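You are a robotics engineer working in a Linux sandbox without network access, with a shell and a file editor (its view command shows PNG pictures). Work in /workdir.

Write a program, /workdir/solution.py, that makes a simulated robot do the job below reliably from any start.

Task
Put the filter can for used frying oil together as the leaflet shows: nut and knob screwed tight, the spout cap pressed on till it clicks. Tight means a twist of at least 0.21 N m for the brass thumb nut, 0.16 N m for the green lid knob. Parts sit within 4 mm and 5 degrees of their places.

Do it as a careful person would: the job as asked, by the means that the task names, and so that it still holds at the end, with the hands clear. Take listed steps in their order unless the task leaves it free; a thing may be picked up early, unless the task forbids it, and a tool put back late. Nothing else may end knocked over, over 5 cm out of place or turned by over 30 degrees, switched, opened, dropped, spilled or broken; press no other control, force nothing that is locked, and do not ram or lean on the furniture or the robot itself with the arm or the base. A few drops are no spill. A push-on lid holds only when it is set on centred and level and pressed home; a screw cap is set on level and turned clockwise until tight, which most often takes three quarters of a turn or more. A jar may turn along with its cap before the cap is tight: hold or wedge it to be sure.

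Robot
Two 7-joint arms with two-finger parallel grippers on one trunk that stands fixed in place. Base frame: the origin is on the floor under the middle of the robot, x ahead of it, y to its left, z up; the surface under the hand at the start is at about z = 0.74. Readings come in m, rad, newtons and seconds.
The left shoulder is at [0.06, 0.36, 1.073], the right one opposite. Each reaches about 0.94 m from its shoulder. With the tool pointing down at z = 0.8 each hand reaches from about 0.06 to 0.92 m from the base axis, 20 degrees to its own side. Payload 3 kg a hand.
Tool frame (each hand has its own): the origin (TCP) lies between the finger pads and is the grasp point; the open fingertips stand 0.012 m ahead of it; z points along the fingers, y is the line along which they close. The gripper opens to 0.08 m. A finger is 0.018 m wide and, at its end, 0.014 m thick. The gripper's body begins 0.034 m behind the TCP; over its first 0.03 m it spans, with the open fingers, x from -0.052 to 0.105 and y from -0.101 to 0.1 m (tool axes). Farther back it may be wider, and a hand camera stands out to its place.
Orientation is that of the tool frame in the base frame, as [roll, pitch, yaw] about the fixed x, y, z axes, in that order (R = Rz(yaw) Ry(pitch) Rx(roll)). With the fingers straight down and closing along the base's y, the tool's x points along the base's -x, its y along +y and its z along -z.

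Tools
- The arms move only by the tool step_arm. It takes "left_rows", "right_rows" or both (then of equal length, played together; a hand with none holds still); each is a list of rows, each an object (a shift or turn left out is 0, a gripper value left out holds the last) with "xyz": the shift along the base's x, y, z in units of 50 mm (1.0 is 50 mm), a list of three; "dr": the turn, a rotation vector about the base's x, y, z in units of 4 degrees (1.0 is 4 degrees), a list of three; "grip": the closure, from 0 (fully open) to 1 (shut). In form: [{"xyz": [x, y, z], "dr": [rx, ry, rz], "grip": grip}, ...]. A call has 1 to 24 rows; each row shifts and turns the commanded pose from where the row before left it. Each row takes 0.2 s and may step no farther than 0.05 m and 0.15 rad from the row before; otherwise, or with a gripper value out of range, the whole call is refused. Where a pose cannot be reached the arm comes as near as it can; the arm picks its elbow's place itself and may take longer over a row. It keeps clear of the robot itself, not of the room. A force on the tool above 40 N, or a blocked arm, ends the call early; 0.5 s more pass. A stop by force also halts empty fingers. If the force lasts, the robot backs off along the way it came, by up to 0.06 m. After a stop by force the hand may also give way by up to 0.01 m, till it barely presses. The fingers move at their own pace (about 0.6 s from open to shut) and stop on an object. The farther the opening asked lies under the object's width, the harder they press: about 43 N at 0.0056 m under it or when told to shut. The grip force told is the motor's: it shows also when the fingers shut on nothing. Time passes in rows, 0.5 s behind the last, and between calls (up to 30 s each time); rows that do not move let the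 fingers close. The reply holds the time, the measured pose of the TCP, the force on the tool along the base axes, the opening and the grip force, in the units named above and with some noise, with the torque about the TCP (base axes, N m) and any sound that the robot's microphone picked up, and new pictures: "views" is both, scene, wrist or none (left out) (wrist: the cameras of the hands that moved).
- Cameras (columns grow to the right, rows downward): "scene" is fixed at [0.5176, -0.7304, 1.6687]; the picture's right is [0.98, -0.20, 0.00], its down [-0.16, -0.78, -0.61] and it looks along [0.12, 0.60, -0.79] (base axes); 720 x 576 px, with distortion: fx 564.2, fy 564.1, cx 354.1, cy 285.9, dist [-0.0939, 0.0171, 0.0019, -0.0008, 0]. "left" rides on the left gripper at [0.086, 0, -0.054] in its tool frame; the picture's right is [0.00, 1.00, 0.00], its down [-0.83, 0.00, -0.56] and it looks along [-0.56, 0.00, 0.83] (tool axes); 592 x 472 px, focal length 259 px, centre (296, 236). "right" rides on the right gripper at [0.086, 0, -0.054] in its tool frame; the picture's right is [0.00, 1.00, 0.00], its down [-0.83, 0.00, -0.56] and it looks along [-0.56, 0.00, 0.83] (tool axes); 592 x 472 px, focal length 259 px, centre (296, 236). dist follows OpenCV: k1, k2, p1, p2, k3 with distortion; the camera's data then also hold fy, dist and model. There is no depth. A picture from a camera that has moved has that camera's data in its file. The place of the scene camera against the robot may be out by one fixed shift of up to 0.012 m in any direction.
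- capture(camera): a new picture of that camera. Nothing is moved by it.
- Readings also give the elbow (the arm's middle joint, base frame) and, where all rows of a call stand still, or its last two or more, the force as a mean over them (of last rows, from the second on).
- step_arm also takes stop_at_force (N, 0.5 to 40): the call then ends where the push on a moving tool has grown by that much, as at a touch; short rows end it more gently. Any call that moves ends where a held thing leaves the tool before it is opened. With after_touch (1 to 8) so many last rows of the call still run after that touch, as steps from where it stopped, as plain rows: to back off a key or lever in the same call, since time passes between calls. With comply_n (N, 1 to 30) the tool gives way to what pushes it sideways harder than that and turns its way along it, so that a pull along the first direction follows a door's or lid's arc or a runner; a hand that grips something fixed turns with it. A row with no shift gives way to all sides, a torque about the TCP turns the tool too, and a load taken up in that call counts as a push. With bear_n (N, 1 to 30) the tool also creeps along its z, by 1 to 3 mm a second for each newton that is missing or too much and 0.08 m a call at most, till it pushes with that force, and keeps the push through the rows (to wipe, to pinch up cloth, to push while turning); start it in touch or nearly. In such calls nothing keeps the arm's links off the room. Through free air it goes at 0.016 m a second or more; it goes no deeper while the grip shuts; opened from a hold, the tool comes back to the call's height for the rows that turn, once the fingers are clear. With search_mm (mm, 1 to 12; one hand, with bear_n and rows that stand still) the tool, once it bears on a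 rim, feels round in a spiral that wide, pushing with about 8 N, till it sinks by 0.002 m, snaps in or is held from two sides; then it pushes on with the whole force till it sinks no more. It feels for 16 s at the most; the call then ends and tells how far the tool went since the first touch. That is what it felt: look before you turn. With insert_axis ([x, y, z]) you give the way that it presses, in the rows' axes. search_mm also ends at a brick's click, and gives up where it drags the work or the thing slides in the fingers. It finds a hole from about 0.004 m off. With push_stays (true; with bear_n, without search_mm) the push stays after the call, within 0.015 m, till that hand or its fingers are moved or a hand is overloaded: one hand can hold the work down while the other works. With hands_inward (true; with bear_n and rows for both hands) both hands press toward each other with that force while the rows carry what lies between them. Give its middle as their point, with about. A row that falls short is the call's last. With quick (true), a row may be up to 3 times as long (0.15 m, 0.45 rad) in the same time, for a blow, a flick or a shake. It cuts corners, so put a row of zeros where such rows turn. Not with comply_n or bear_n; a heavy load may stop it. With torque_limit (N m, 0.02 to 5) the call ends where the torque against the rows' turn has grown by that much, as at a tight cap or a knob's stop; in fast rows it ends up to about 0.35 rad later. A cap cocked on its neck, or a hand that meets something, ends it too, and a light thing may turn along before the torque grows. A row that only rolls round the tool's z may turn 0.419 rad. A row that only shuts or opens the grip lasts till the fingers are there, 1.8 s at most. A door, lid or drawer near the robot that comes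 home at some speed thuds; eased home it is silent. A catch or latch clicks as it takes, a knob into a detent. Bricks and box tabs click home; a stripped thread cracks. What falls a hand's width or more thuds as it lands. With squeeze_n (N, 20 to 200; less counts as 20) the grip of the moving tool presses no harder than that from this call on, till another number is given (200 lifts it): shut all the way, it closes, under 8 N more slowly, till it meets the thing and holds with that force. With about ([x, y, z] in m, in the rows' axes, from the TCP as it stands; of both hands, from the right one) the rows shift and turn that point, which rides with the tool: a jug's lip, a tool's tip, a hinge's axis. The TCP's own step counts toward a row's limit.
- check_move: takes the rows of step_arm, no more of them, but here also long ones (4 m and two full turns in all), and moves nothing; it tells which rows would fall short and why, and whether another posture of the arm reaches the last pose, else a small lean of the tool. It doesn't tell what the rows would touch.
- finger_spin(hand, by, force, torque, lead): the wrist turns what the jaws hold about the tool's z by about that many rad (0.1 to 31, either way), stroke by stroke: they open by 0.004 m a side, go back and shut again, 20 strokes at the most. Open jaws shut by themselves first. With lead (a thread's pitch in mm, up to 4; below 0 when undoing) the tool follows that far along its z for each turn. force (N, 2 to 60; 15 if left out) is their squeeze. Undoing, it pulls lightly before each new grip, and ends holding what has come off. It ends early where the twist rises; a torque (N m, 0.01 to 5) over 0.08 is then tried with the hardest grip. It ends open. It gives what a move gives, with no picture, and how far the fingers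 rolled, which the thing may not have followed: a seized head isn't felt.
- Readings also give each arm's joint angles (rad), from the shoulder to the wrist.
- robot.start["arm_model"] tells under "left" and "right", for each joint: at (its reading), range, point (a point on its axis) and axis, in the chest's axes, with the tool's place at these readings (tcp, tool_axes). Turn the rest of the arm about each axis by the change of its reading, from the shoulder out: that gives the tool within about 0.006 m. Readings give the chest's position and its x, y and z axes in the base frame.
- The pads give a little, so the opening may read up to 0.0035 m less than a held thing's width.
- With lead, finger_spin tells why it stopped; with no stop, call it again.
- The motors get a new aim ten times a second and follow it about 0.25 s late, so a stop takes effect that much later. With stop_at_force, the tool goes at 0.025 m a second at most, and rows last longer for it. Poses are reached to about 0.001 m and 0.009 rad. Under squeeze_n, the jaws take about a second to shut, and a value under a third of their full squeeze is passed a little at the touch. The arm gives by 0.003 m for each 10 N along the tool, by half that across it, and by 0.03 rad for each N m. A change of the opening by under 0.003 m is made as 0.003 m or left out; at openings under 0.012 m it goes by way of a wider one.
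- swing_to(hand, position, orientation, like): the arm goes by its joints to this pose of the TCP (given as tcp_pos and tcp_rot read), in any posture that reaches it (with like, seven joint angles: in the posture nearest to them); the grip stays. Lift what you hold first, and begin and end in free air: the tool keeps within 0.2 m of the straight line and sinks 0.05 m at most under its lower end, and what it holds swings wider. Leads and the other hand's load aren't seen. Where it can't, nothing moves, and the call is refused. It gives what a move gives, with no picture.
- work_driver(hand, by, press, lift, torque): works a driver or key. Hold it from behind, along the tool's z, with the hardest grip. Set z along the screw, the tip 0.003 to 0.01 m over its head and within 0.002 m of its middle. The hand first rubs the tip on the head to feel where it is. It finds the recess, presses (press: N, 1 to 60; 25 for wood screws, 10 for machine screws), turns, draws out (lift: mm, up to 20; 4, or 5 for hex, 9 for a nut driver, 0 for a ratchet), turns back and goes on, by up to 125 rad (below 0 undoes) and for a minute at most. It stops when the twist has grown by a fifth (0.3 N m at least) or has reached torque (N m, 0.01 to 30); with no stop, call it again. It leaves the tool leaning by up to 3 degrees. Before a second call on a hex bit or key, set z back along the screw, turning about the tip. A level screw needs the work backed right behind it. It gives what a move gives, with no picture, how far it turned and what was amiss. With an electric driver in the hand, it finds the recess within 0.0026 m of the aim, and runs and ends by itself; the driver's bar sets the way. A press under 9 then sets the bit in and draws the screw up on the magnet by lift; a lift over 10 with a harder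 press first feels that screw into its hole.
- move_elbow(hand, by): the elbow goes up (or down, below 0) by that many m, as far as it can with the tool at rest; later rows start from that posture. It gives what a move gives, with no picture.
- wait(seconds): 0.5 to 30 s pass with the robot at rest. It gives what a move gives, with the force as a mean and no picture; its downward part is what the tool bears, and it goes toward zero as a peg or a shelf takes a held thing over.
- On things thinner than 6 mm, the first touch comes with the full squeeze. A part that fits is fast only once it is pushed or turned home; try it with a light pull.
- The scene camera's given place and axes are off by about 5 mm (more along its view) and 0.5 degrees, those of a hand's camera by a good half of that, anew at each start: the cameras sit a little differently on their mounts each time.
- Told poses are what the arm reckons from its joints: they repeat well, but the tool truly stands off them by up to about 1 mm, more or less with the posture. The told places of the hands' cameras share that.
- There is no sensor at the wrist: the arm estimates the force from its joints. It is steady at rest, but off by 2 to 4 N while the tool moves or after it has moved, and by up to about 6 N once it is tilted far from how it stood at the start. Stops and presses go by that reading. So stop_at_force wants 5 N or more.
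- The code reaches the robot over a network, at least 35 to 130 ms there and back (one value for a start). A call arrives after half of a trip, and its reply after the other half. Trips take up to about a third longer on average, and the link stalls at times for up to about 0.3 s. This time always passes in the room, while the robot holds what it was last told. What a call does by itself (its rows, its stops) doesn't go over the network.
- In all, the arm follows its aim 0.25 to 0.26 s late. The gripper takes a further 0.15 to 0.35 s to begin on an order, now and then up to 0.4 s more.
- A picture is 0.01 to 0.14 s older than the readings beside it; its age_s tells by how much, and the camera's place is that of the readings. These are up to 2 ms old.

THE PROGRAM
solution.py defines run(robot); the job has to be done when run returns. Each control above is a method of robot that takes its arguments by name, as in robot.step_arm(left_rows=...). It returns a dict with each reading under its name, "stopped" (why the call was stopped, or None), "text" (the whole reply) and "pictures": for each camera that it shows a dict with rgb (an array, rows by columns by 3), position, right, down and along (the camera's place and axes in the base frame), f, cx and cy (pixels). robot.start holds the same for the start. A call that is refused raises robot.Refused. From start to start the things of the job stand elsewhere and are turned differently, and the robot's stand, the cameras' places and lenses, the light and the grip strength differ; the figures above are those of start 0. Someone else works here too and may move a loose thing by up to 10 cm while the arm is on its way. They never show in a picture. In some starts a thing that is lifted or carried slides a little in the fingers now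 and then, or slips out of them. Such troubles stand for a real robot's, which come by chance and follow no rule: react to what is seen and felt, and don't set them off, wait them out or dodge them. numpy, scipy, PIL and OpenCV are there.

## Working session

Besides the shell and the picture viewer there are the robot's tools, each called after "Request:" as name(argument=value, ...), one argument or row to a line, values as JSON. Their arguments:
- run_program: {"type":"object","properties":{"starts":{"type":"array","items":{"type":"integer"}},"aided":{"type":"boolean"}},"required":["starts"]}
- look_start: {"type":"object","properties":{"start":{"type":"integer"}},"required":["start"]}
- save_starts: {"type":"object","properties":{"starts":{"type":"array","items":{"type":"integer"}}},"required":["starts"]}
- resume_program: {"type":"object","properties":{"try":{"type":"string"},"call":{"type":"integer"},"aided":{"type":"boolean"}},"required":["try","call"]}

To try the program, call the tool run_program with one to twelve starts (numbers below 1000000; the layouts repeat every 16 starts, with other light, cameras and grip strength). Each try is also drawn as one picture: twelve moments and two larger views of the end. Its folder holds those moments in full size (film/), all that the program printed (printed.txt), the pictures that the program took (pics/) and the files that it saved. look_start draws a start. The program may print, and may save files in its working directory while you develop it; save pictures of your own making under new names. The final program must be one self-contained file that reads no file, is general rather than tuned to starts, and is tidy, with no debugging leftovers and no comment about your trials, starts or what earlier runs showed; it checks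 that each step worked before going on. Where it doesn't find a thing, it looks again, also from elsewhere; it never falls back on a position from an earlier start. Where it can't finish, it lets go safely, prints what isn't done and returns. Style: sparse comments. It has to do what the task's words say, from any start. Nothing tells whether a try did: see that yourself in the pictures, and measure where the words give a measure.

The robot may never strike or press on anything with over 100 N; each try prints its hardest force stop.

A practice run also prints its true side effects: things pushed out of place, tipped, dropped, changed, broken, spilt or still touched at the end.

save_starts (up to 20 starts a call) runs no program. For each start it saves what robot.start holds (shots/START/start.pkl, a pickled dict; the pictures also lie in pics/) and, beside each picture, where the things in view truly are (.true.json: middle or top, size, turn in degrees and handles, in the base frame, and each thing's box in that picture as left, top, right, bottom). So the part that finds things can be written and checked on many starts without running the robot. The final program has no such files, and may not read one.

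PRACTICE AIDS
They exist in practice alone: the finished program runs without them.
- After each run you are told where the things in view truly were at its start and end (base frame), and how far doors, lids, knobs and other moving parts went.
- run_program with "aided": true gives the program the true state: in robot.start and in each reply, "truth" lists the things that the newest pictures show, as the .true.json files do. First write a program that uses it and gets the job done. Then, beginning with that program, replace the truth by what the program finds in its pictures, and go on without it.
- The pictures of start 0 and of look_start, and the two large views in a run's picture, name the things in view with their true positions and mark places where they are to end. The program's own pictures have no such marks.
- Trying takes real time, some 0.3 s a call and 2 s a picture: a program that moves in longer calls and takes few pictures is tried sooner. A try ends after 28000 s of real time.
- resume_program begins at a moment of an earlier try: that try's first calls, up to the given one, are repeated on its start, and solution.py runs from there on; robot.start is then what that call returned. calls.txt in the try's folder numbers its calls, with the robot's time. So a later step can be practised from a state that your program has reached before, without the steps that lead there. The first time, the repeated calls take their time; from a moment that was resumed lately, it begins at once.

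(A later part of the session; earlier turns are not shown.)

Request:
run_program(
  starts=[16,17,18,19,21,23,24,25,26,28,29,31],
  aided=true,
)

```text
start 16: the program ran to its end; ended at 1643 s after 818 calls; force stops 0; side effects: none; picture: runs/031_start16/film.png
truly, at the start (base frame, m): cream oil can middle [0.743, -0.071, 0.795], turned -77.0 degrees; filter bowl middle [0.904, 0.169, 0.788], turned -109.0 degrees; filter cartridge middle [0.54, -0.184, 0.754], turned -167.0 degrees; mesh sieve middle [0.819, -0.339, 0.761], turned 89.0 degrees; oil can lid middle [0.594, 0.199, 0.764], turned 18.0 degrees; brass thumb nut middle [0.621, -0.39, 0.757], turned 89.0 degrees; green lid knob middle [0.489, -0.324, 0.755], turned 9.0 degrees; spout cap middle [0.883, -0.121, 0.749], turned 72.0 degrees; green drying board middle [0.76, 0.161, 0.744], turned -90.0 degrees; purple drying board middle [0.741, -0.337, 0.744], turned -91.0 degrees
truly, at the end (base frame, m): cream oil can middle [0.644, -0.01, 0.795], turned -79.0 degrees; filter bowl middle [0.646, -0.009, 0.86], turned 86.0 degrees; mesh sieve middle [0.644, -0.009, 0.889], turned 100.0 degrees; oil can lid middle [0.644, -0.009, 0.914], turned -140.0 degrees; green lid knob middle [0.644, -0.009, 0.937], turned -22.0 degrees; spout cap middle [0.625, 0.094, 0.845], turned -93.0 degrees
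lid: the lid slipped out of the fingers
knob: the knob slipped out of the fingers
cap: the can had to be moved for the cap
cap: the cap slipped out of the fingers
The can is put together.

start 17: the program ran to its end; ended at 1272 s after 639 calls; force stops 0; side effects: none; picture: runs/031_start17/film.png
truly, at the start (base frame, m): cream oil can middle [0.664, 0.018, 0.795], turned -87.0 degrees; filter bowl middle [0.754, 0.272, 0.788], turned 95.0 degrees; filter cartridge middle [0.486, -0.157, 0.759], turned 34.0 degrees; mesh sieve middle [0.731, -0.246, 0.761], turned 87.0 degrees; oil can lid middle [0.459, 0.267, 0.764], turned -162.0 degrees; brass thumb nut middle [0.531, -0.291, 0.757], turned 87.0 degrees; green lid knob middle [0.622, -0.242, 0.763], turned -51.0 degrees; spout cap middle [0.792, -0.019, 0.749], turned 157.0 degrees; green drying board middle [0.63, 0.268, 0.744], turned -95.0 degrees; purple drying board middle [0.653, -0.242, 0.744], turned -93.0 degrees; filter can leaflet middle [0.93, -0.248, 0.873], turned -90.0 degrees
truly, at the end (base frame, m): cream oil can middle [0.533, 0.019, 0.795], turned -93.0 degrees; filter bowl middle [0.534, 0.021, 0.86], turned 55.0 degrees; mesh sieve middle [0.533, 0.021, 0.889], turned 43.0 degrees; oil can lid middle [0.533, 0.021, 0.914], turned -159.0 degrees; green lid knob middle [0.533, 0.021, 0.937], turned 163.0 degrees; spout cap middle [0.539, 0.126, 0.845], turned -53.0 degrees; green drying board middle [0.63, 0.268, 0.744], turned -95.0 degrees
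lid: the lid slipped out of the fingers
cap: the can had to be moved for the cap
The can is put together.

start 18: the program ran to its end; ended at 1383 s after 691 calls; force stops 0; side effects: none; picture: runs/031_start18/film.png
truly, at the start (base frame, m): cream oil can middle [0.669, -0.076, 0.795], turned -85.0 degrees; filter bowl middle [0.759, 0.202, 0.788], turned -112.0 degrees; filter cartridge middle [0.439, -0.207, 0.754], turned 158.0 degrees; mesh sieve middle [0.716, -0.453, 0.76], turned -121.0 degrees; oil can lid middle [0.531, 0.16, 0.766], turned -167.0 degrees; brass thumb nut middle [0.527, -0.391, 0.757], turned 89.0 degrees; green lid knob middle [0.499, -0.461, 0.755], turned -8.0 degrees; spout cap middle [0.565, -0.226, 0.751], turned -9.0 degrees; purple drying board middle [0.649, -0.339, 0.744], turned -91.0 degrees; green drying board middle [0.674, 0.154, 0.744], turned -89.0 degrees
truly, at the end (base frame, m): cream oil can middle [0.672, -0.017, 0.795], turned -88.0 degrees; filter bowl middle [0.673, -0.015, 0.86], turned -164.0 degrees; mesh sieve middle [0.672, -0.015, 0.889], turned -79.0 degrees; oil can lid middle [0.672, -0.015, 0.914], turned -165.0 degrees; green lid knob middle [0.672, -0.015, 0.937], turned 1.0 degrees; spout cap middle [0.669, 0.089, 0.845], turned -19.0 degrees; purple drying board middle [0.649, -0.339, 0.744], turned -91.0 degrees
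cap: the can had to be moved for the cap
The can is put together.

start 19: the program ran to its end; ended at 1180 s after 609 calls; force stops 0; side effects: none; picture: runs/031_start19/film.png
truly, at the start (base frame, m): cream oil can middle [0.7, -0.028, 0.795], turned -90.0 degrees; filter bowl middle [0.843, 0.248, 0.788], turned -105.0 degrees; filter cartridge middle [0.536, -0.258, 0.759], turned 85.0 degrees; mesh sieve middle [0.782, -0.267, 0.761], turned 94.0 degrees; oil can lid middle [0.653, 0.257, 0.766], turned 33.0 degrees; brass thumb nut middle [0.588, -0.335, 0.757], turned 94.0 degrees; green lid knob middle [0.644, -0.199, 0.763], turned -156.0 degrees; spout cap middle [0.507, -0.143, 0.749], turned -165.0 degrees; green drying board middle [0.71, 0.199, 0.744], turned -91.0 degrees; purple drying board middle [0.704, -0.272, 0.744], turned -86.0 degrees
truly, at the end (base frame, m): cream oil can middle [0.702, -0.027, 0.795], turned -92.0 degrees; filter bowl middle [0.703, -0.025, 0.86], turned 81.0 degrees; mesh sieve middle [0.701, -0.025, 0.889], turned 46.0 degrees; oil can lid middle [0.702, -0.025, 0.914], turned 130.0 degrees; green lid knob middle [0.702, -0.025, 0.937], turned 2.0 degrees; spout cap middle [0.706, 0.08, 0.845], turned -134.0 degrees
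The can is put together.

start 21: the program ran to its end; ended at 2292 s after 1083 calls; force stops 0; side effects: none; picture: runs/031_start21/film.png
truly, at the start (base frame, m): cream oil can middle [0.65, -0.028, 0.795], turned -90.0 degrees; filter bowl middle [0.768, 0.275, 0.788], turned 167.0 degrees; filter cartridge middle [0.503, 0.05, 0.754], turned -134.0 degrees; mesh sieve middle [0.733, -0.278, 0.761], turned 90.0 degrees; oil can lid middle [0.832, 0.031, 0.758], turned -67.0 degrees; brass thumb nut middle [0.535, -0.333, 0.757], turned 90.0 degrees; green lid knob middle [0.609, -0.395, 0.755], turned -140.0 degrees; spout cap middle [0.772, -0.15, 0.749], turned 172.0 degrees; purple drying board middle [0.655, -0.278, 0.744], turned -90.0 degrees; green drying board middle [0.655, 0.212, 0.744], turned -90.0 degrees; filter can leaflet middle [0.93, -0.298, 0.873], turned -90.0 degrees
truly, at the end (base frame, m): cream oil can middle [0.654, 0.028, 0.795], turned -94.0 degrees; filter bowl middle [0.655, 0.03, 0.86], turned 67.0 degrees; mesh sieve middle [0.654, 0.029, 0.889], turned 66.0 degrees; oil can lid middle [0.654, 0.029, 0.914], turned -148.0 degrees; green lid knob middle [0.654, 0.029, 0.937], turned 116.0 degrees; spout cap middle [0.661, 0.134, 0.845], turned 60.0 degrees; purple drying board middle [0.652, -0.273, 0.744], turned -89.0 degrees
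bowl: the bowl slipped out of the fingers
cartridge: the cartridge slipped out of the fingers
cartridge: the cartridge slipped out of the fingers
cartridge: the cartridge slipped out of the fingers
knob: the knob slipped out of the fingers
knob: the knob slipped out of the fingers
cap: the can had to be moved for the cap
cap: the can had to be moved for the cap
cap: the spout is not where it was
The can is put together.

start 23: the program ran to its end; ended at 1027 s after 558 calls; force stops 0; side effects: none; picture: runs/031_start23/film.png
truly, at the start (base frame, m): cream oil can middle [0.725, 0.01, 0.795], turned -92.0 degrees; filter bowl middle [0.832, 0.317, 0.788], turned -143.0 degrees; filter cartridge middle [0.869, -0.121, 0.759], turned -172.0 degrees; mesh sieve middle [0.814, -0.308, 0.761], turned -128.0 degrees; oil can lid middle [0.596, 0.284, 0.766], turned -122.0 degrees; brass thumb nut middle [0.63, -0.284, 0.757], turned 87.0 degrees; green lid knob middle [0.439, -0.132, 0.755], turned -78.0 degrees; spout cap middle [0.51, -0.101, 0.749], turned -146.0 degrees; purple drying board middle [0.752, -0.235, 0.744], turned -93.0 degrees; green drying board middle [0.752, 0.265, 0.744], turned -94.0 degrees
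truly, at the end (base frame, m): cream oil can middle [0.727, 0.01, 0.795], turned -93.0 degrees; filter bowl middle [0.728, 0.012, 0.86], turned -8.0 degrees; mesh sieve middle [0.728, 0.012, 0.889], turned -158.0 degrees; oil can lid middle [0.727, 0.012, 0.914], turned -122.0 degrees; green lid knob middle [0.727, 0.012, 0.937], turned 142.0 degrees; spout cap middle [0.733, 0.116, 0.845], turned -120.0 degrees
The can is put together.

start 24: the program ran to its end; ended at 906 s after 311 calls; force stops 0; side effects: none; picture: runs/031_start24/film.png
truly, at the start (base frame, m): cream oil can middle [0.698, 0.017, 0.795], turned -91.0 degrees; filter bowl middle [0.867, 0.077, 0.78], turned -147.0 degrees; filter cartridge middle [0.575, -0.17, 0.762], turned -2.0 degrees; mesh sieve middle [0.742, -0.22, 0.761], turned 79.0 degrees; oil can lid middle [0.712, 0.36, 0.766], turned 83.0 degrees; brass thumb nut middle [0.585, -0.283, 0.757], turned 90.0 degrees; green lid knob middle [0.472, -0.087, 0.755], turned 16.0 degrees; spout cap middle [0.522, -0.318, 0.749], turned -153.0 degrees; purple drying board middle [0.705, -0.228, 0.744], turned -90.0 degrees; green drying board middle [0.714, 0.269, 0.744], turned -90.0 degrees; filter can leaflet middle [0.976, -0.246, 0.873], turned -92.0 degrees
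truly, at the end (base frame, m): cream oil can middle [0.698, 0.017, 0.795], turned -91.0 degrees; filter bowl middle [0.943, 0.091, 0.78], turned -147.0 degrees; filter cartridge middle [0.575, -0.17, 0.762], turned -2.0 degrees; mesh sieve middle [0.742, -0.22, 0.761], turned 79.0 degrees; oil can lid middle [0.712, 0.36, 0.766], turned 83.0 degrees; brass thumb nut middle [0.585, -0.283, 0.757], turned 90.0 degrees; green lid knob middle [0.472, -0.087, 0.755], turned 16.0 degrees; spout cap middle [0.522, -0.318, 0.749], turned -153.0 degrees
bowl: neither hand can take the bowl
bowl: neither hand can take the bowl
bowl: neither hand can take the bowl
bowl: neither hand can take the bowl
bowl: neither hand can take the bowl
bowl: neither hand can take the bowl
bowl: neither hand can take the bowl
bowl: neither hand can take the bowl
bowl: neither hand can take the bowl
bowl: neither hand can take the bowl
bowl: neither hand can take the bowl
bowl: neither hand can take the bowl
Not done: bowl, cartridge, nut, sieve, lid, knob, cap

start 25: the program ran to its end; ended at 1991 s after 725 calls; force stops 0; side effects: op nut is still touched; picture: runs/031_start25/film.png
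truly, at the start (base frame, m): cream oil can middle [0.65, -0.013, 0.795], turned -87.0 degrees; filter bowl middle [0.683, 0.314, 0.788], turned 26.0 degrees; filter cartridge middle [0.791, -0.014, 0.754], turned 20.0 degrees; mesh sieve middle [0.728, -0.343, 0.761], turned 3.0 degrees; oil can lid middle [0.495, 0.159, 0.763], turned -90.0 degrees; brass thumb nut middle [0.517, -0.341, 0.757], turned 96.0 degrees; green lid knob middle [0.511, -0.286, 0.763], turned -105.0 degrees; spout cap middle [0.761, -0.083, 0.749], turned 163.0 degrees; purple drying board middle [0.631, -0.273, 0.744], turned -84.0 degrees; green drying board middle [0.67, 0.236, 0.744], turned -82.0 degrees; filter can leaflet middle [0.93, -0.298, 0.873], turned -90.0 degrees
truly, at the end (base frame, m): cream oil can middle [0.62, 0.048, 0.795], turned -86.0 degrees; filter bowl middle [0.464, -0.081, 0.82], turned -92.0 degrees; filter cartridge middle [0.464, -0.081, 0.798], turned -116.0 degrees; mesh sieve middle [0.728, -0.343, 0.761], turned 3.0 degrees; oil can lid middle [0.495, 0.159, 0.763], turned -90.0 degrees; brass thumb nut middle [0.464, -0.081, 0.828], turned -75.0 degrees; green lid knob middle [0.511, -0.286, 0.763], turned -105.0 degrees; spout cap middle [0.761, -0.083, 0.749], turned 163.0 degrees; purple drying board middle [0.631, -0.273, 0.744], turned -84.0 degrees; green drying board middle [0.67, 0.236, 0.744], turned -82.0 degrees
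cartridge: the can had to be moved for the cartridge
nut: the nut slipped out of the fingers
nut: the can had to be moved for the nut
nut: the nut does not meet its place
nut: the nut does not meet its place
nut: the nut stops short of its place
nut: the bowl is not where it was
nut: the can is not to be seen
nut: the can is not to be seen
nut: the can is not to be seen
nut: the can is not to be seen
nut: the can is not to be seen
nut: the can is not to be seen
left hand: something is in the left hand's way
Not done: nut, sieve, lid, knob, cap

start 26: the program ran to its end; ended at 1400 s after 693 calls; force stops 0; side effects: none; picture: runs/031_start26/film.png
truly, at the start (base frame, m): cream oil can middle [0.652, 0.033, 0.795], turned -91.0 degrees; filter bowl middle [0.821, 0.322, 0.786], turned -131.0 degrees; filter cartridge middle [0.446, -0.144, 0.754], turned 98.0 degrees; mesh sieve middle [0.737, -0.224, 0.761], turned 91.0 degrees; oil can lid middle [0.471, 0.267, 0.764], turned -162.0 degrees; brass thumb nut middle [0.54, -0.283, 0.757], turned 91.0 degrees; green lid knob middle [0.701, -0.342, 0.755], turned -78.0 degrees; spout cap middle [0.527, 0.127, 0.749], turned -173.0 degrees; purple drying board middle [0.659, -0.225, 0.744], turned -89.0 degrees; green drying board middle [0.655, 0.262, 0.744], turned -90.0 degrees; filter can leaflet middle [0.93, -0.248, 0.873], turned -90.0 degrees
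truly, at the end (base frame, m): cream oil can middle [0.655, 0.034, 0.795], turned -95.0 degrees; filter bowl middle [0.656, 0.035, 0.86], turned 113.0 degrees; mesh sieve middle [0.654, 0.036, 0.889], turned 75.0 degrees; oil can lid middle [0.655, 0.036, 0.914], turned -132.0 degrees; green lid knob middle [0.655, 0.036, 0.937], turned -9.0 degrees; spout cap middle [0.664, 0.14, 0.845], turned -158.0 degrees
nut: the nut is not where it was
knob: the fingers met something on their way to the knob
The can is put together.

start 28: the program ran to its end; ended at 1700 s after 854 calls; force stops 0; side effects: none; picture: runs/031_start28/film.png
truly, at the start (base frame, m): cream oil can middle [0.65, 0.123, 0.795], turned -87.0 degrees; filter bowl middle [0.718, 0.458, 0.786], turned 51.0 degrees; filter cartridge middle [0.778, 0.182, 0.754], turned 81.0 degrees; mesh sieve middle [0.711, -0.18, 0.761], turned -90.0 degrees; oil can lid middle [0.463, 0.317, 0.763], turned 144.0 degrees; brass thumb nut middle [0.535, -0.183, 0.757], turned 90.0 degrees; green lid knob middle [0.598, -0.089, 0.763], turned 133.0 degrees; spout cap middle [0.406, -0.229, 0.749], turned 149.0 degrees; purple drying board middle [0.655, -0.128, 0.744], turned -90.0 degrees; green drying board middle [0.653, 0.366, 0.744], turned -96.0 degrees; filter can leaflet middle [0.934, -0.137, 0.873], turned -90.0 degrees
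truly, at the end (base frame, m): cream oil can middle [0.652, 0.127, 0.795], turned -92.0 degrees; filter bowl middle [0.654, 0.128, 0.86], turned -72.0 degrees; mesh sieve middle [0.655, 0.128, 0.889], turned -168.0 degrees; oil can lid middle [0.656, 0.128, 0.914], turned 139.0 degrees; green lid knob middle [0.656, 0.128, 0.937], turned -67.0 degrees; spout cap middle [0.442, -0.066, 0.749], turned 110.0 degrees; green drying board middle [0.653, 0.366, 0.744], turned -96.0 degrees
lid: the lid slipped out of the fingers
cap: the spout is not where it was
cap: the cap slipped out of the fingers
cap: the spout is not where it was
cap: the cap stops short of its place
cap: the cap stops short of its place
cap: the right hand fell short of its aim
cap: the right hand fell short of its aim
cap: the right hand fell short of its aim
cap: the right hand fell short of its aim
cap: the right hand fell short of its aim
cap: the right hand fell short of its aim
cap: the right hand fell short of its aim
Not done: cap

start 29: the program ran to its end; ended at 1270 s after 621 calls; force stops 0; side effects: none; picture: runs/031_start29/film.png
truly, at the start (base frame, m): cream oil can middle [0.703, 0.077, 0.795], turned -90.0 degrees; filter bowl middle [0.914, 0.147, 0.78], turned -60.0 degrees; filter cartridge middle [0.459, -0.109, 0.754], turned 2.0 degrees; mesh sieve middle [0.783, -0.178, 0.761], turned 90.0 degrees; oil can lid middle [0.609, 0.325, 0.766], turned 146.0 degrees; brass thumb nut middle [0.585, -0.233, 0.757], turned 90.0 degrees; green lid knob middle [0.564, -0.299, 0.755], turned -117.0 degrees; spout cap middle [0.699, -0.057, 0.751], turned -177.0 degrees; green drying board middle [0.709, 0.304, 0.744], turned -90.0 degrees;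 purple drying board middle [0.705, -0.178, 0.744], turned -90.0 degrees; filter can leaflet middle [0.981, -0.185, 0.873], turned -91.0 degrees
truly, at the end (base frame, m): cream oil can middle [0.705, 0.079, 0.795], turned -91.0 degrees; filter bowl middle [0.706, 0.081, 0.86], turned -104.0 degrees; mesh sieve middle [0.705, 0.08, 0.889], turned 58.0 degrees; oil can lid middle [0.705, 0.08, 0.914], turned -172.0 degrees; green lid knob middle [0.705, 0.08, 0.937], turned 91.0 degrees; spout cap middle [0.707, 0.185, 0.845], turned 125.0 degrees
The can is put together.

start 31: the program ran to its end; ended at 1185 s after 622 calls; force stops 0; side effects: none; picture: runs/031_start31/film.png
truly, at the start (base frame, m): cream oil can middle [0.646, 0.143, 0.795], turned -93.0 degrees; filter bowl middle [0.825, 0.199, 0.78], turned 152.0 degrees; filter cartridge middle [0.418, -0.264, 0.754], turned -162.0 degrees; mesh sieve middle [0.643, -0.095, 0.761], turned 3.0 degrees; oil can lid middle [0.711, 0.441, 0.766], turned -141.0 degrees; brass thumb nut middle [0.535, -0.183, 0.757], turned 90.0 degrees; green lid knob middle [0.742, -0.248, 0.755], turned -147.0 degrees; spout cap middle [0.362, -0.036, 0.749], turned -74.0 degrees; green drying board middle [0.67, 0.39, 0.744], turned -88.0 degrees; purple drying board middle [0.655, -0.128, 0.744], turned -90.0 degrees
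truly, at the end (base frame, m): cream oil can middle [0.649, 0.143, 0.795], turned -94.0 degrees; filter bowl middle [0.65, 0.144, 0.86], turned 4.0 degrees; mesh sieve middle [0.649, 0.144, 0.889], turned -112.0 degrees; oil can lid middle [0.649, 0.144, 0.914], turned -37.0 degrees; green lid knob middle [0.649, 0.144, 0.937], turned -179.0 degrees; spout cap middle [0.655, 0.249, 0.845], turned 1.0 degrees; green drying board middle [0.671, 0.39, 0.744], turned -88.0 degrees
The can is put together.
```

```bash
cd /workdir && cp -r src w/src_ctx7a && cut -c1-260 runs/031_start24/dbg.txt | head -30; echo; cut -c1-250 runs/031_start25/dbg.txt | sed -n '30,140p'
```

```text
[0 c0 v0 r0] SURVEY BOWL
[36 c20 v6 r22]   calib 0.86 [-0.9  0.8 -2.7] [-0.5  0.   0.1]
[36 c20 v6 r23]   calib 0.82 [ 2.5 -2.9  1.6] [-0.1 -0.   0. ]
[36 c20 v6 r80]   spout 90 89.0
[36 c20 v6 r105]    0.64 can err [-0.6  1.   0. ] tilt 0.0/0 | sieve err [-0.5  0.2  0.6] tilt 0.0/0 | lid err [ 0.4 -1.8 -0.8] tilt 7.2/8 | bowl err [-0.9 -0.3  0. ] tilt 0.0/0 | cartridge err [-0.3  0.3  0.4] tilt 0.9/0 | knob err [-0.4 -0.5  0. ] tilt 0.0/0
[36 c20 v6 r105] PICK BOWL
[36 c20 v6 r107]   plan left lean 10 cost 2.8
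[65 c24 v6 r120]   MOVED bowl [0.867, 0.077, 0.78] -> [0.943, 0.091, 0.78] tilt 0 yaw -147.0 -147.0
[70 c26 v8 r133]   loose err [-0.7 -0.3 -0.1] tilt 0.0/0 q [0.66, 0.59]
[70 c26 v8 r138] MAKE_ROOM BOWL
[70 c26 v8 r140]   shift None
[70 c26 v8 r140] !! Lost neither hand can take the bowl ['plan', 'make_room', '__init__'] op 0
[70 c26 v8 r140] SURVEY BOWL
[89 c34 v10 r152]   elbow left [  30.  396. 1396.]
[97 c38 v11 r157]   elbow left [  42.   383.1 1398.1]
[112 c47 v14 r209]   spout 90 89.0
[112 c47 v14 r223]    0.61 can err [-0.7  0.6  0. ] tilt 0.0/0 | sieve err [-0.5 -0.   0.6] tilt 0.0/0 | lid err [ 0.3 -2.  -1.1] tilt 7.1/8 | bowl err [-0.9 -1.5  0. ] tilt 0.0/0 | cartridge err [-0.4 -0.2  0.8] tilt 0.7/0 | knob err [-0.5 -0.9  0. ] tilt 0.0
[164 c65 v20 r306]   spout 90 89.0
[164 c65 v20 r362]    0.61 sieve err [-0.2  0.2  0.6] tilt 0.0/0 | lid err [-0.2 -2.1 -1.4] tilt 5.8/8 | can err [-0.2  1.3  0. ] tilt 0.0/0 | bowl err [-1.2 -0.7  0. ] tilt 0.0/0 | cartridge err [ 0.2  0.2 -0.3] tilt 0.8/0 | knob err [-0.3 -0.5 -0. ] tilt 0.0
[200 c67 v20 r375]   elbow right [  39.8 -418.2 1394. ]
[234 c86 v26 r510]   spout 88 89.0
[234 c86 v26 r536]    0.61 sieve err [-0.3  0.2  0.6] tilt 0.0/0 | lid err [-0.1 -2.1 -1.3] tilt 5.9/8 | can err [-0.3  1.2  0. ] tilt 0.0/0 | bowl err [-1.  -0.9  0. ] tilt 0.0/0 | cartridge err [0.  0.1 0.3] tilt 0.3/0 | knob err [-0.1 -0.5  0. ] tilt 0.0/0 
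[234 c86 v26 r536] PICK BOWL
[234 c86 v26 r538] MAKE_ROOM BOWL
[234 c86 v26 r538]   shift None
[234 c86 v26 r538] !! Lost neither hand can take the bowl ['plan', 'make_room', '__init__'] op 0
[234 c86 v26 r538] SURVEY BOWL
[303 c106 v32 r586]   spout 90 89.0
[303 c106 v32 r594]    0.63 can err [-1.   0.8  0. ] tilt 0.0/0 | sieve err [-0.5  0.2  0.6] tilt 0.0/0 | lid err [-0.3 -2.1 -0.3] tilt 7.1/8 | bowl err [-1.7 -0.9  0. ] tilt 0.0/0 | cartridge err [-0.4  0.1  0.5] tilt 1.0/0 | knob err [-0.8 -0.7  0. ] tilt 0.
[303 c106 v32 r594] PICK BOWL

[216 c98 v22 r350]   plan left lean -30 cost 15.8
[251 c105 v24 r370]   loose err [-0.1  0.5  0. ] tilt 0.0/0 q [0.75, 0.76]
[251 c105 v24 r376]   plan left lean -35 cost 15.7
[267 c109 v25 r384]   loose err [-0.2  0.4 -0. ] tilt 0.0/0 q [0.77, 0.74, 0.67]
[281 c122 v27 r393]   load hold [11.5  0.  16.4] -34.8 seen [11.   0.1 17. ] -35.6 true [11.6  0.5 16.2] tilt 0.1/0 q 0.67 op 55.8 F 26.1
[281 c122 v27 r393] PUT_IN LEFT
[281 c122 v27 r393] PUT_DOWN LEFT
[297 c128 v27 r409] PICK CARTRIDGE
[297 c128 v27 r409]   plan left lean 0 cost 1.3
[307 c133 v29 r419]   loose err [-0.3 -0.8 -0.1] tilt 0.0/0 q [0.79, 0.7]
[307 c133 v29 r419]   plan left lean 0 cost 1.3
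[317 c137 v30 r425]   loose err [-0.2 -0.8 -0.1] tilt 0.0/0 q [0.79, 0.7, 0.7]
[328 c146 v32 r434]   load hold [-0.1  0.  17.3] -0.1 seen [ 0.3 -0.  17.9] -0.4 true [ 0.2 -0.  17.2] tilt 0.1/0 q 0.64 op 56.1 F 26.0
[328 c146 v32 r434] PUT_IN LEFT
[334 c148 v33 r441]   load hold [-0.1  0.  17.3] -0.1 seen [ 0.3 -0.  17.9] -0.4 true [ 0.2 -0.6 17.2] tilt 0.1/0 q 0.61 op 56.1 F 25.9
[334 c148 v33 r441]   level bowl [619.9 -40.7 819.2] err [-0.  -0.7 -0.8] tilt 0.1/0 q [0.85]
[348 c158 v33 r456]   lowered to [ 0.1 -0.  12.7] F [ 1.1 -2.1  1.8]
[350 c160 v33 r457] CHECK_FITTED LEFT CARTRIDGE
[359 c164 v35 r465]   level bowl [620.2 -40.6 819.3] err [ 0.1 -0.6 -0.7] tilt 0.2/0 q [0.89, 0.8]
[359 c164 v35 r465]   spout 94 95.0
[359 c164 v35 r466]   FITTED cartridge [ 1.1  0.7 -0. ] 0
[359 c164 v35 r466] PICK NUT
[359 c164 v35 r470]   plan right lean 20 cost 11.8
[367 c166 v35 r475]   elbow left [  40.8  428.  1392.2]
[381 c172 v37 r499]   loose err [0.7 0.9 0. ] tilt 0.0/0 q [0.78, 0.71]
[381 c172 v37 r504]   plan right lean 20 cost 11.8
[401 c177 v38 r514]   loose err [0.6 0.8 0. ] tilt 0.0/0 q [0.76, 0.71, 0.76]
[412 c186 v40 r523]   load hold [-3.3  0.   8.9] 20.0 seen [-3.8 -0.   9.7] 20.4 true [-2.9 -0.5  9.3] tilt 0.2/0 q 0.79 op 29.1 F 25.7
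[412 c186 v40 r523] PUT_IN RIGHT
[412 c186 v40 r523] PUT_DOWN RIGHT
[418 c187 v40 r529] STOP stopped in row 22 (right hand): the held thing left the tool; the commanded pose is now the measured one
[418 c187 v40 r529]   >> heard: thud
[418 c187 v40 r529] !! Lost the nut slipped out of the fingers ['travel', 'follow', 'step', '__init__'] op 29.1
[418 c187 v40 r529] SURVEY NUT
[443 c199 v43 r542]   elbow left [  40.9  421.8 1392.8]
[458 c208 v46 r562]   spout 94 95.0
[458 c208 v46 r587]    0.66 sieve err [0.1 1.2 1.6] tilt 0.6/0 | lid err [ 1.9 -0.2 -2.6] tilt 4.8/5 | bowl err [ 0.1 -0.8  0. ] tilt 0.0/0 | knob err [1.2 0.3 0. ] tilt 0.0/0 | cap err [ 1.1 -0.   0. ] tilt 0.0/0 | nut err [ 0.9 -0.5  0. ] tilt 0.0/
[458 c208 v46 r587] PICK NUT
[458 c208 v46 r590] MAKE_ROOM NUT
[458 c208 v46 r612]   shift [ 0. 90.  0.]
[499 c213 v48 r630]   level bowl [619.9 -40.  820.2] err [-0.1  0.   0.2] tilt 0.0/0 q [0.84, 0.74]
[499 c213 v48 r630]   spout 94 95.0
[514 c219 v48 r638]   clasp 13.8
[521 c222 v48 r648] !! Lost the can had to be moved for the nut ['pick', 'plan', '__init__'] op 13.8
[521 c222 v48 r648] SURVEY NUT
[532 c226 v48 r653]   MOVED can [0.619, -0.042, 0.795] -> [0.62, 0.048, 0.795] tilt 0 yaw -85.0 -86.0
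[546 c234 v51 r661]   elbow left [  41.1  406.7 1395.9]
[561 c243 v54 r676]   spout 94 94.0
[561 c243 v54 r683]    0.73 bowl err [1.2 0.7 0. ] tilt 0.0/0 | sieve err [1.3 0.6 0.4] tilt 1.2/0 | lid err [ 2.2 -0.6 -2.9] tilt 4.8/5 | knob err [ 1.7 -0.  -0. ] tilt 0.0/0 | cap err [ 1.5 -0.1  0. ] tilt 0.0/0 | nut err [ 1.2 -0.6 -0. ] tilt 0.0/
[561 c243 v54 r683] PICK NUT
[561 c243 v54 r683]   plan right lean 0 cost 1.5
[589 c249 v55 r695]   elbow right [ 287.1 -346.8 1307.9]
[590 c250 v56 r698]   loose err [ 0.4 -0.3 -0. ] tilt 0.0/180 q [0.39, 0.48]
[590 c250 v56 r698]   plan right lean 0 cost 1.5
[600 c254 v57 r703]   loose err [0.5 0.4 0. ] tilt 0.0/180 q [0.35, 0.46, 0.32]
[614 c267 v59 r712]   load hold [0.3 0.  8.2] -0.0 seen [ 1.8  0.  10.3] 5.4 true [0.5 0.  8. ] tilt 0.0/180 q 0.61 op 29.4 F 25.9
[614 c267 v59 r712] PUT_IN RIGHT
[620 c269 v59 r718]   elbow right [ 271.1 -234.1 1288.1]
[621 c270 v60 r719]   load hold [0.3 0.  8.2] -0.0 seen [ 1.8  0.  10.3] 5.4 true [0.3 0.6 8.4] tilt 0.0/180 q 0.63 op 29.4 F 26.3
[621 c270 v60 r719]   level bowl [620.7  49.7 819.7] err [-0.2  0.7 -0.3] tilt 0.1/0 q [0.86]
[635 c281 v60 r731] !! Trouble the nut does not meet its place ['fit_part', 'put_in', 'lower'] op 29.4
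[635 c281 v60 r731] PUT_IN RIGHT
[656 c289 v63 r749]   load hold [0.3 0.  8.2] -0.0 seen [ 1.8  0.  10.3] 5.4 true [ 0.7 -0.3  8.4] tilt 0.4/180 q 0.51 op 29.1 F 25.6
[656 c289 v63 r749]   level bowl [620.9  49.6 819.9] err [-0.1  0.8 -0.1] tilt 0.2/0 q [0.76, 0.69, 0.82]
[671 c300 v63 r760] !! Trouble the nut does not meet its place ['fit_part', 'put_in', 'lower'] op 29.1
[671 c300 v63 r760] PUT_IN RIGHT
[671 c300 v63 r760] PUT_DOWN RIGHT
[691 c307 v63 r779] PICK NUT
[691 c307 v63 r779]   plan right lean 0 cost 2.2
[700 c312 v65 r794]   loose err [ 0.4  0.8 -0.4] tilt 177.7/180 q [0.73, 0.73]
[700 c312 v65 r805]   plan left lean -140 cost 44.1
[722 c314 v65 r816]   elbow right [  41.1 -409.1 1395. ]
[735 c319 v66 r824]   loose err [0.4 0.3 0.1] tilt 177.5/180 q [0.73, 0.65, 0.69]
[749 c332 v68 r834]   load hold [-1.   0.   8.1] -140.3 seen [-0.6  0.1  7.7] -136.2 true [-1.2 -0.2  7.7] tilt 177.5/180 q 0.66 op 29.4 F 26.0
[749 c332 v68 r834] PUT_IN LEFT
[749 c332 v68 r834] PUT_DOWN LEFT
[756 c334 v68 r843]   elbow left [ 253.1  198.  1281. ]
[764 c338 v68 r849] PICK NUT
[764 c338 v68 r850]   plan left lean 0 cost 1.7
[774 c343 v69 r856]   elbow left [ 148.9  165.9 1319.9]
[775 c344 v70 r868]   loose err [-0.1  0.3  0.1] tilt 91.0/90 q [0.72, 0.7]
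[775 c344 v70 r872]   plan left lean -35 cost 18.9
[796 c349 v71 r881]   loose err [-0.1  0.3 -0. ] tilt 91.1/90 q [0.72, 0.7, 0.61]
[810 c362 v73 r890]   load hold [0.6 0.  9. ] -35.1 seen [0.2 0.1 9.9] -36.3 true [ 0.5 -0.3  9.5] tilt 91.1/90 q 0.68 op 29.4 F 25.9
[810 c362 v73 r890] PUT_IN LEFT
[810 c362 v73 r890] PUT_DOWN LEFT
[818 c364 v73 r896]   elbow left [ 260.1  228.1 1294.9]
[827 c369 v73 r902] PICK NUT
[827 c369 v73 r902]   plan left lean 0 cost 1.7
[836 c374 v75 r924]   loose err [0.3 0.2 0. ] tilt 0.0/0 q [0.77, 0.79]
[836 c374 v75 r924]   plan left lean 0 cost 1.7
[852 c378 v76 r933]   loose err [0.2 0.3 0. ] tilt 0.0/0 q [0.75, 0.78, 0.77]
[866 c391 v78 r944]   load hold [0.5 0.  8. ] 0.0 seen [-0.4 -0.1  9.2] 1.3 true [1.2 0.2 7.7] tilt 0.1/0 q 0.81 op 28.8 F 26.0
[866 c391 v78 r944] PUT_IN LEFT
[874 c394 v79 r954]   load hold [0.5 0.  8. ] 0.0 seen [-0.4 -0.1  9.2] 1.3 true [ 0.5 -0.2  8.2] tilt 0.4/1 q 0.81 op 28.8 F 26.2
[874 c394 v79 r954]   level bowl [621.5  49.6 819.2] err [ 0.3  0.6 -0.8] tilt 0.3/0 q [0.83]
[884 c402 v79 r965] !! Trouble the nut stops short of its place ['fit_part', 'put_in', 'lower'] op 28.8
[884 c402 v79 r965] PUT_IN LEFT
[906 c410 v82 r995]   load hold [ 2.3  0.1 10.8] 0.0 seen [ 1.3  0.1 12.1] -0.1 true [ 0.4 -0.1 11.6] tilt 0.2/0 q 0.79 op 28.8 F 25.8
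[906 c410 v82 r995] !! Lost the bowl is not where it was ['measure_top', 'measure_level', 'check_seen', '__init__'] op 28.8
[906 c410 v82 r995] SURVEY NUT
[919 c416 v84 r1020]   elbow left [  30.  416. 1393.]
[926 c419 v85 r1031]   elbow left [  40.   424.9 1392. ]
[941 c428 v88 r1084]    0 bowl err [ 100.5 -381.4 -269. ] tilt 0.0/0 | sieve err [1.3 0.6 0.4] tilt 1.2/0 | lid err [ 2.2 -0.6 -2.9] tilt 4.8/5 | knob err [ 1.7 -0.  -0. ] tilt 0.0/0 | cap err [ 1.5 -0.1  0. ] tilt 0.0/0
[971 c435 v90 r1116]   elbow left [  40.   418.8 1394. ]
[990 c445 v94 r1190]    0 bowl err [ 100.5 -381.4 -270. ] tilt 0.0/1 | sieve err [1.3 0.6 0.4] tilt 1.2/0 | lid err [ 2.2 -0.6 -2.9] tilt 4.8/5 | knob err [ 1.7 -0.  -0. ] tilt 0.0/0 | cap err [ 1.5 -0.1  0. ] tilt 0.0/0
[1059 c462 v100 r1322]    0 bowl err [ 100.5 -381.4 -270. ] tilt 0.0/0 | sieve err [1.3 0.6 0.4] tilt 1.2/0 | lid err [ 2.2 -0.6 -2.9] tilt 4.8/5 | knob err [ 1.7 -0.  -0. ] tilt 0.0/0 | cap err [ 1.5 -0.1  0. ] tilt 0.0/0
[1059 c462 v100 r1322] !! Lost the can is not to be seen ['persist', 'survey', '__init__'] op 28.8
[1059 c462 v100 r1322] SURVEY NUT
[1127 c479 v106 r1411]    0 bowl err [ 100.5 -382.4 -270. ] tilt 0.0/0 | sieve err [1.3 0.6 0.4] tilt 1.2/0 | lid err [ 2.2 -0.6 -2.9] tilt 4.8/5 | knob err [ 1.7 -0.  -0. ] tilt 0.0/0 | cap err [ 1.5 -0.1  0. ] tilt 0.0/0
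[1171 c495 v112 r1488]    0 bowl err [ 100.5 -380.4 -270. ] tilt 0.0/0 | sieve err [1.3 0.6 0.4] tilt 1.2/0 | lid err [ 2.2 -0.6 -2.9] tilt 4.8/5 | knob err [ 1.7 -0.  -0. ] tilt 0.0/0 | cap err [ 1.5 -0.1  0. ] tilt 0.0/0
```

```bash
cd /workdir && grep -n "PICK CAP" runs/031_start28/dbg.txt | head -1; awk '/PICK CAP/{f=1} f' runs/031_start28/dbg.txt | cut -c1-250 | head -120
```

```text
115:[1129 c576 v82 r1411] PICK CAP
[1129 c576 v82 r1411] PICK CAP
[1129 c576 v82 r1411]   plan right lean -30 cost 4.5
[1146 c582 v84 r1421]   level lid [652.9 126.1 895.3] err [-1.1  0.1 -0.2] tilt 0.2/0 q [0.67, 0.7]
[1146 c582 v84 r1421]   spout -106 88.0
[1146 c582 v84 r1421] !! Lost the spout is not where it was ['measure_mate', 'measure_level', 'check_seen', '__init__'] op 30.8
[1146 c582 v84 r1421] SURVEY CAP
[1184 c602 v90 r1448]   spout 96 88.0
[1184 c602 v90 r1451]    0.84 lid err [-0.3 -0.1  0.5] tilt 0.0/0 | cap err [ 1.3  0.7 -0. ] tilt 0.0/0
[1184 c602 v90 r1451] PICK CAP
[1184 c602 v90 r1451]   plan left lean -30 cost 5.8
[1205 c608 v92 r1463]   level lid [654.  125.8 895.6] err [-0.1 -0.2  0.1] tilt 0.4/0 q [0.77, 0.69]
[1205 c608 v92 r1463]   spout 94 88.0
[1205 c608 v92 r1463]   level spout [656.9 231.3 830.9] at [656.9 231.3 839.4] tilt 0.0 q [0.45, 0.45]
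[1220 c614 v93 r1471]   elbow left [ 199.   224.9 1336.1]
[1223 c616 v94 r1475]   loose err [ 0.6 -0.8  0. ] tilt 0.0/0 q [0.77, 0.77]
[1223 c616 v94 r1475]   plan left lean -30 cost 6.0
[1229 c618 v94 r1478]   elbow left [ 230.1  186.1 1290.8]
[1235 c621 v95 r1482]   loose err [ 0.5 -0.9  0. ] tilt 0.0/0 q [0.76, 0.78, 0.72]
[1248 c634 v97 r1492]   load hold [4.3 0.  6. ] -29.6 seen [5.8 0.5 3.5] -27.6 true [ 4.7 -0.5  6.3] tilt 0.2/0 q 0.74 op 21.3 F 23.2
[1248 c634 v97 r1492] PUT_IN LEFT
[1250 c635 v97 r1494] STOP stopped in row 6 (left hand): the held thing left the tool; the commanded pose is now the measured one
[1250 c635 v97 r1494]   >> heard: thud
[1250 c635 v97 r1494] !! Lost the cap slipped out of the fingers ['travel', 'follow', 'step', '__init__'] op 21.3
[1250 c635 v97 r1494] SURVEY CAP
[1286 c655 v103 r1519]   spout -114 88.0
[1286 c655 v103 r1522]    0.83 lid err [-0.1 -0.2  0.5] tilt 0.0/0 | cap err [1.  0.4 0. ] tilt 0.0/0
[1286 c655 v103 r1522] PICK CAP
[1286 c655 v103 r1522]   plan right lean -25 cost 2.6
[1303 c660 v105 r1532]   level lid [653.4 126.  895.3] err [-0.6 -0.  -0.2] tilt 0.1/0 q [0.68, 0.62]
[1303 c660 v105 r1532]   spout -134 88.0
[1303 c660 v105 r1532] !! Lost the spout is not where it was ['measure_mate', 'measure_level', 'check_seen', '__init__'] op 21.3
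[1303 c660 v105 r1532] SURVEY CAP
[1328 c672 v108 r1547]   elbow left [  41.   407.1 1395.9]
[1343 c681 v111 r1560]   spout 128 88.0
[1343 c681 v111 r1563]    0.84 lid err [-0.2 -0.4  0.5] tilt 0.0/0 | cap err [1.2 0.6 0. ] tilt 0.0/0
[1343 c681 v111 r1563] PICK CAP
[1343 c681 v111 r1564]   plan left lean -25 cost 9.1
[1364 c687 v113 r1575]   level lid [653.8 125.6 895.7] err [-0.3 -0.4  0.2] tilt 0.4/0 q [0.81, 0.74]
[1364 c687 v113 r1576]   spout 94 88.0
[1364 c687 v113 r1576]   level spout [655.4 233.9 830.6] at [655.4 233.9 839.1] tilt 0.0 q [0.34, 0.35]
[1382 c694 v114 r1586]   elbow left [ 254.1  175.9 1260. ]
[1383 c695 v115 r1588]   loose err [ 0.6 -0.9  0. ] tilt 0.0/0 q [0.77, 0.74]
[1383 c695 v115 r1589]   plan left lean -25 cost 9.2
[1387 c697 v115 r1591]   elbow left [ 282.2  172.1 1222. ]
[1392 c700 v116 r1594]   loose err [ 0.9 -1.   0.1] tilt 0.0/0 q [0.7, 0.78, 0.67]
[1404 c710 v118 r1603]   load hold [2.5 0.  7. ] -24.8 seen [1.9 0.1 7.7] -31.3 true [ 3.4 -0.1  6.2] tilt 0.1/0 q 0.59 op 21.3 F 22.8
[1404 c710 v118 r1603] PUT_IN LEFT
[1416 c713 v118 r1615] STEADY_CAN RIGHT
[1430 c718 v119 r1632]   load hold [ 5.4 -0.5  3.8] -24.8 seen [ 4.7 -0.4  4.5] -26.9 true [ 4.  -0.3  6.2] tilt 0.1/0 q 0.64 op 21.3 F 23.2
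[1430 c718 v119 r1632]   level spout [656.6 230.9 830.9] at [656.6 230.9 839.4] tilt 0.1 q [0.47, 0.41, 0.48]
[1440 c727 v119 r1652] !! Trouble the cap stops short of its place ['fit_part', 'put_in', 'lower'] op 21.3 L0.08
[1445 c728 v119 r1658] PUT_IN LEFT
[1467 c735 v121 r1678] STEADY_CAN RIGHT
[1480 c740 v122 r1695]   load hold [ 5.4 -0.5  3.8] -24.8 seen [ 4.7 -0.4  4.5] -26.9 true [ 3.1 -0.3  6.2] tilt 0.2/0 q 0.63 op 21.3 F 23.2
[1480 c740 v122 r1695]   level spout [657.1 231.4 830.8] at [657.1 231.4 839.3] tilt 0.1 q [0.48, 0.42, 0.49]
[1491 c751 v122 r1717] !! Trouble the cap stops short of its place ['fit_part', 'put_in', 'lower'] op 21.3 L-0.23
[1496 c752 v122 r1722] PUT_IN LEFT
[1496 c752 v122 r1722] PUT_DOWN LEFT
[1520 c759 v122 r1747] PICK CAP
[1520 c759 v122 r1748]   plan left lean -20 cost 2.3
[1531 c764 v124 r1757]   loose err [ 0.2 -0.5 -0. ] tilt 0.0/0 q [0.81, 0.81]
[1531 c764 v124 r1758]   plan left lean -20 cost 2.3
[1542 c768 v125 r1765]   loose err [ 0.2 -0.5 -0. ] tilt 0.0/0 q [0.81, 0.81, 0.0]
[1556 c781 v127 r1776]   load hold [2.8 0.  6.8] -20.2 seen [3.6 0.4 5.8] -19.6 true [ 4.  -0.2  6.9] tilt 0.0/0 q 0.65 op 21.1 F 22.5
[1556 c781 v127 r1776] PUT_IN LEFT
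[1565 c784 v127 r1786] STEADY_CAN RIGHT
[1574 c791 v127 r1796] !! Trouble the right hand fell short of its aim ['put_in', 'steady_can', 'travel', 'move'] op 0.0
[1579 c792 v127 r1801] PUT_IN LEFT
[1581 c793 v127 r1802] STEADY_CAN RIGHT
[1590 c800 v127 r1812] !! Trouble the right hand fell short of its aim ['put_in', 'steady_can', 'travel', 'move'] op 0.0
[1595 c801 v127 r1817] PUT_IN LEFT
[1596 c802 v127 r1818] STEADY_CAN RIGHT
[1606 c809 v127 r1827] !! Trouble the right hand fell short of its aim ['put_in', 'steady_can', 'travel', 'move'] op 0.0
[1610 c810 v127 r1831] PUT_IN LEFT
[1612 c811 v127 r1832] STEADY_CAN RIGHT
[1621 c818 v127 r1840] !! Trouble the right hand fell short of its aim ['put_in', 'steady_can', 'travel', 'move'] op 0.0
[1626 c819 v127 r1844] PUT_IN LEFT
[1628 c820 v127 r1846] STEADY_CAN RIGHT
[1637 c827 v127 r1855] !! Trouble the right hand fell short of its aim ['put_in', 'steady_can', 'travel', 'move'] op 0.0
[1642 c828 v127 r1859] PUT_IN LEFT
[1643 c829 v127 r1861] STEADY_CAN RIGHT
[1652 c836 v127 r1870] !! Trouble the right hand fell short of its aim ['put_in', 'steady_can', 'travel', 'move'] op 0.0
[1657 c837 v127 r1874] PUT_IN LEFT
[1659 c838 v127 r1875] STEADY_CAN RIGHT
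[1668 c845 v127 r1883] !! Trouble the right hand fell short of its aim ['put_in', 'steady_can', 'travel', 'move'] op 0.0
[1673 c846 v127 r1887] PUT_DOWN LEFT
[1700 c854 v127 r1910] END bowl [ 2.  -0.3 -0. ] 0 | cartridge [ 2.  -0.3 -0. ] 0 | nut [ 2.  -0.3 -0. ] 0 | sieve [ 3.  -0.3 -0.5] 0 | lid [ 4.  -0.3 -0.5] 0 | knob [ 4.  -0.3  0. ] 0 | cap [-214.7 -295.7  -62. ] 0 cpu 259 elbow y max 0.436
```

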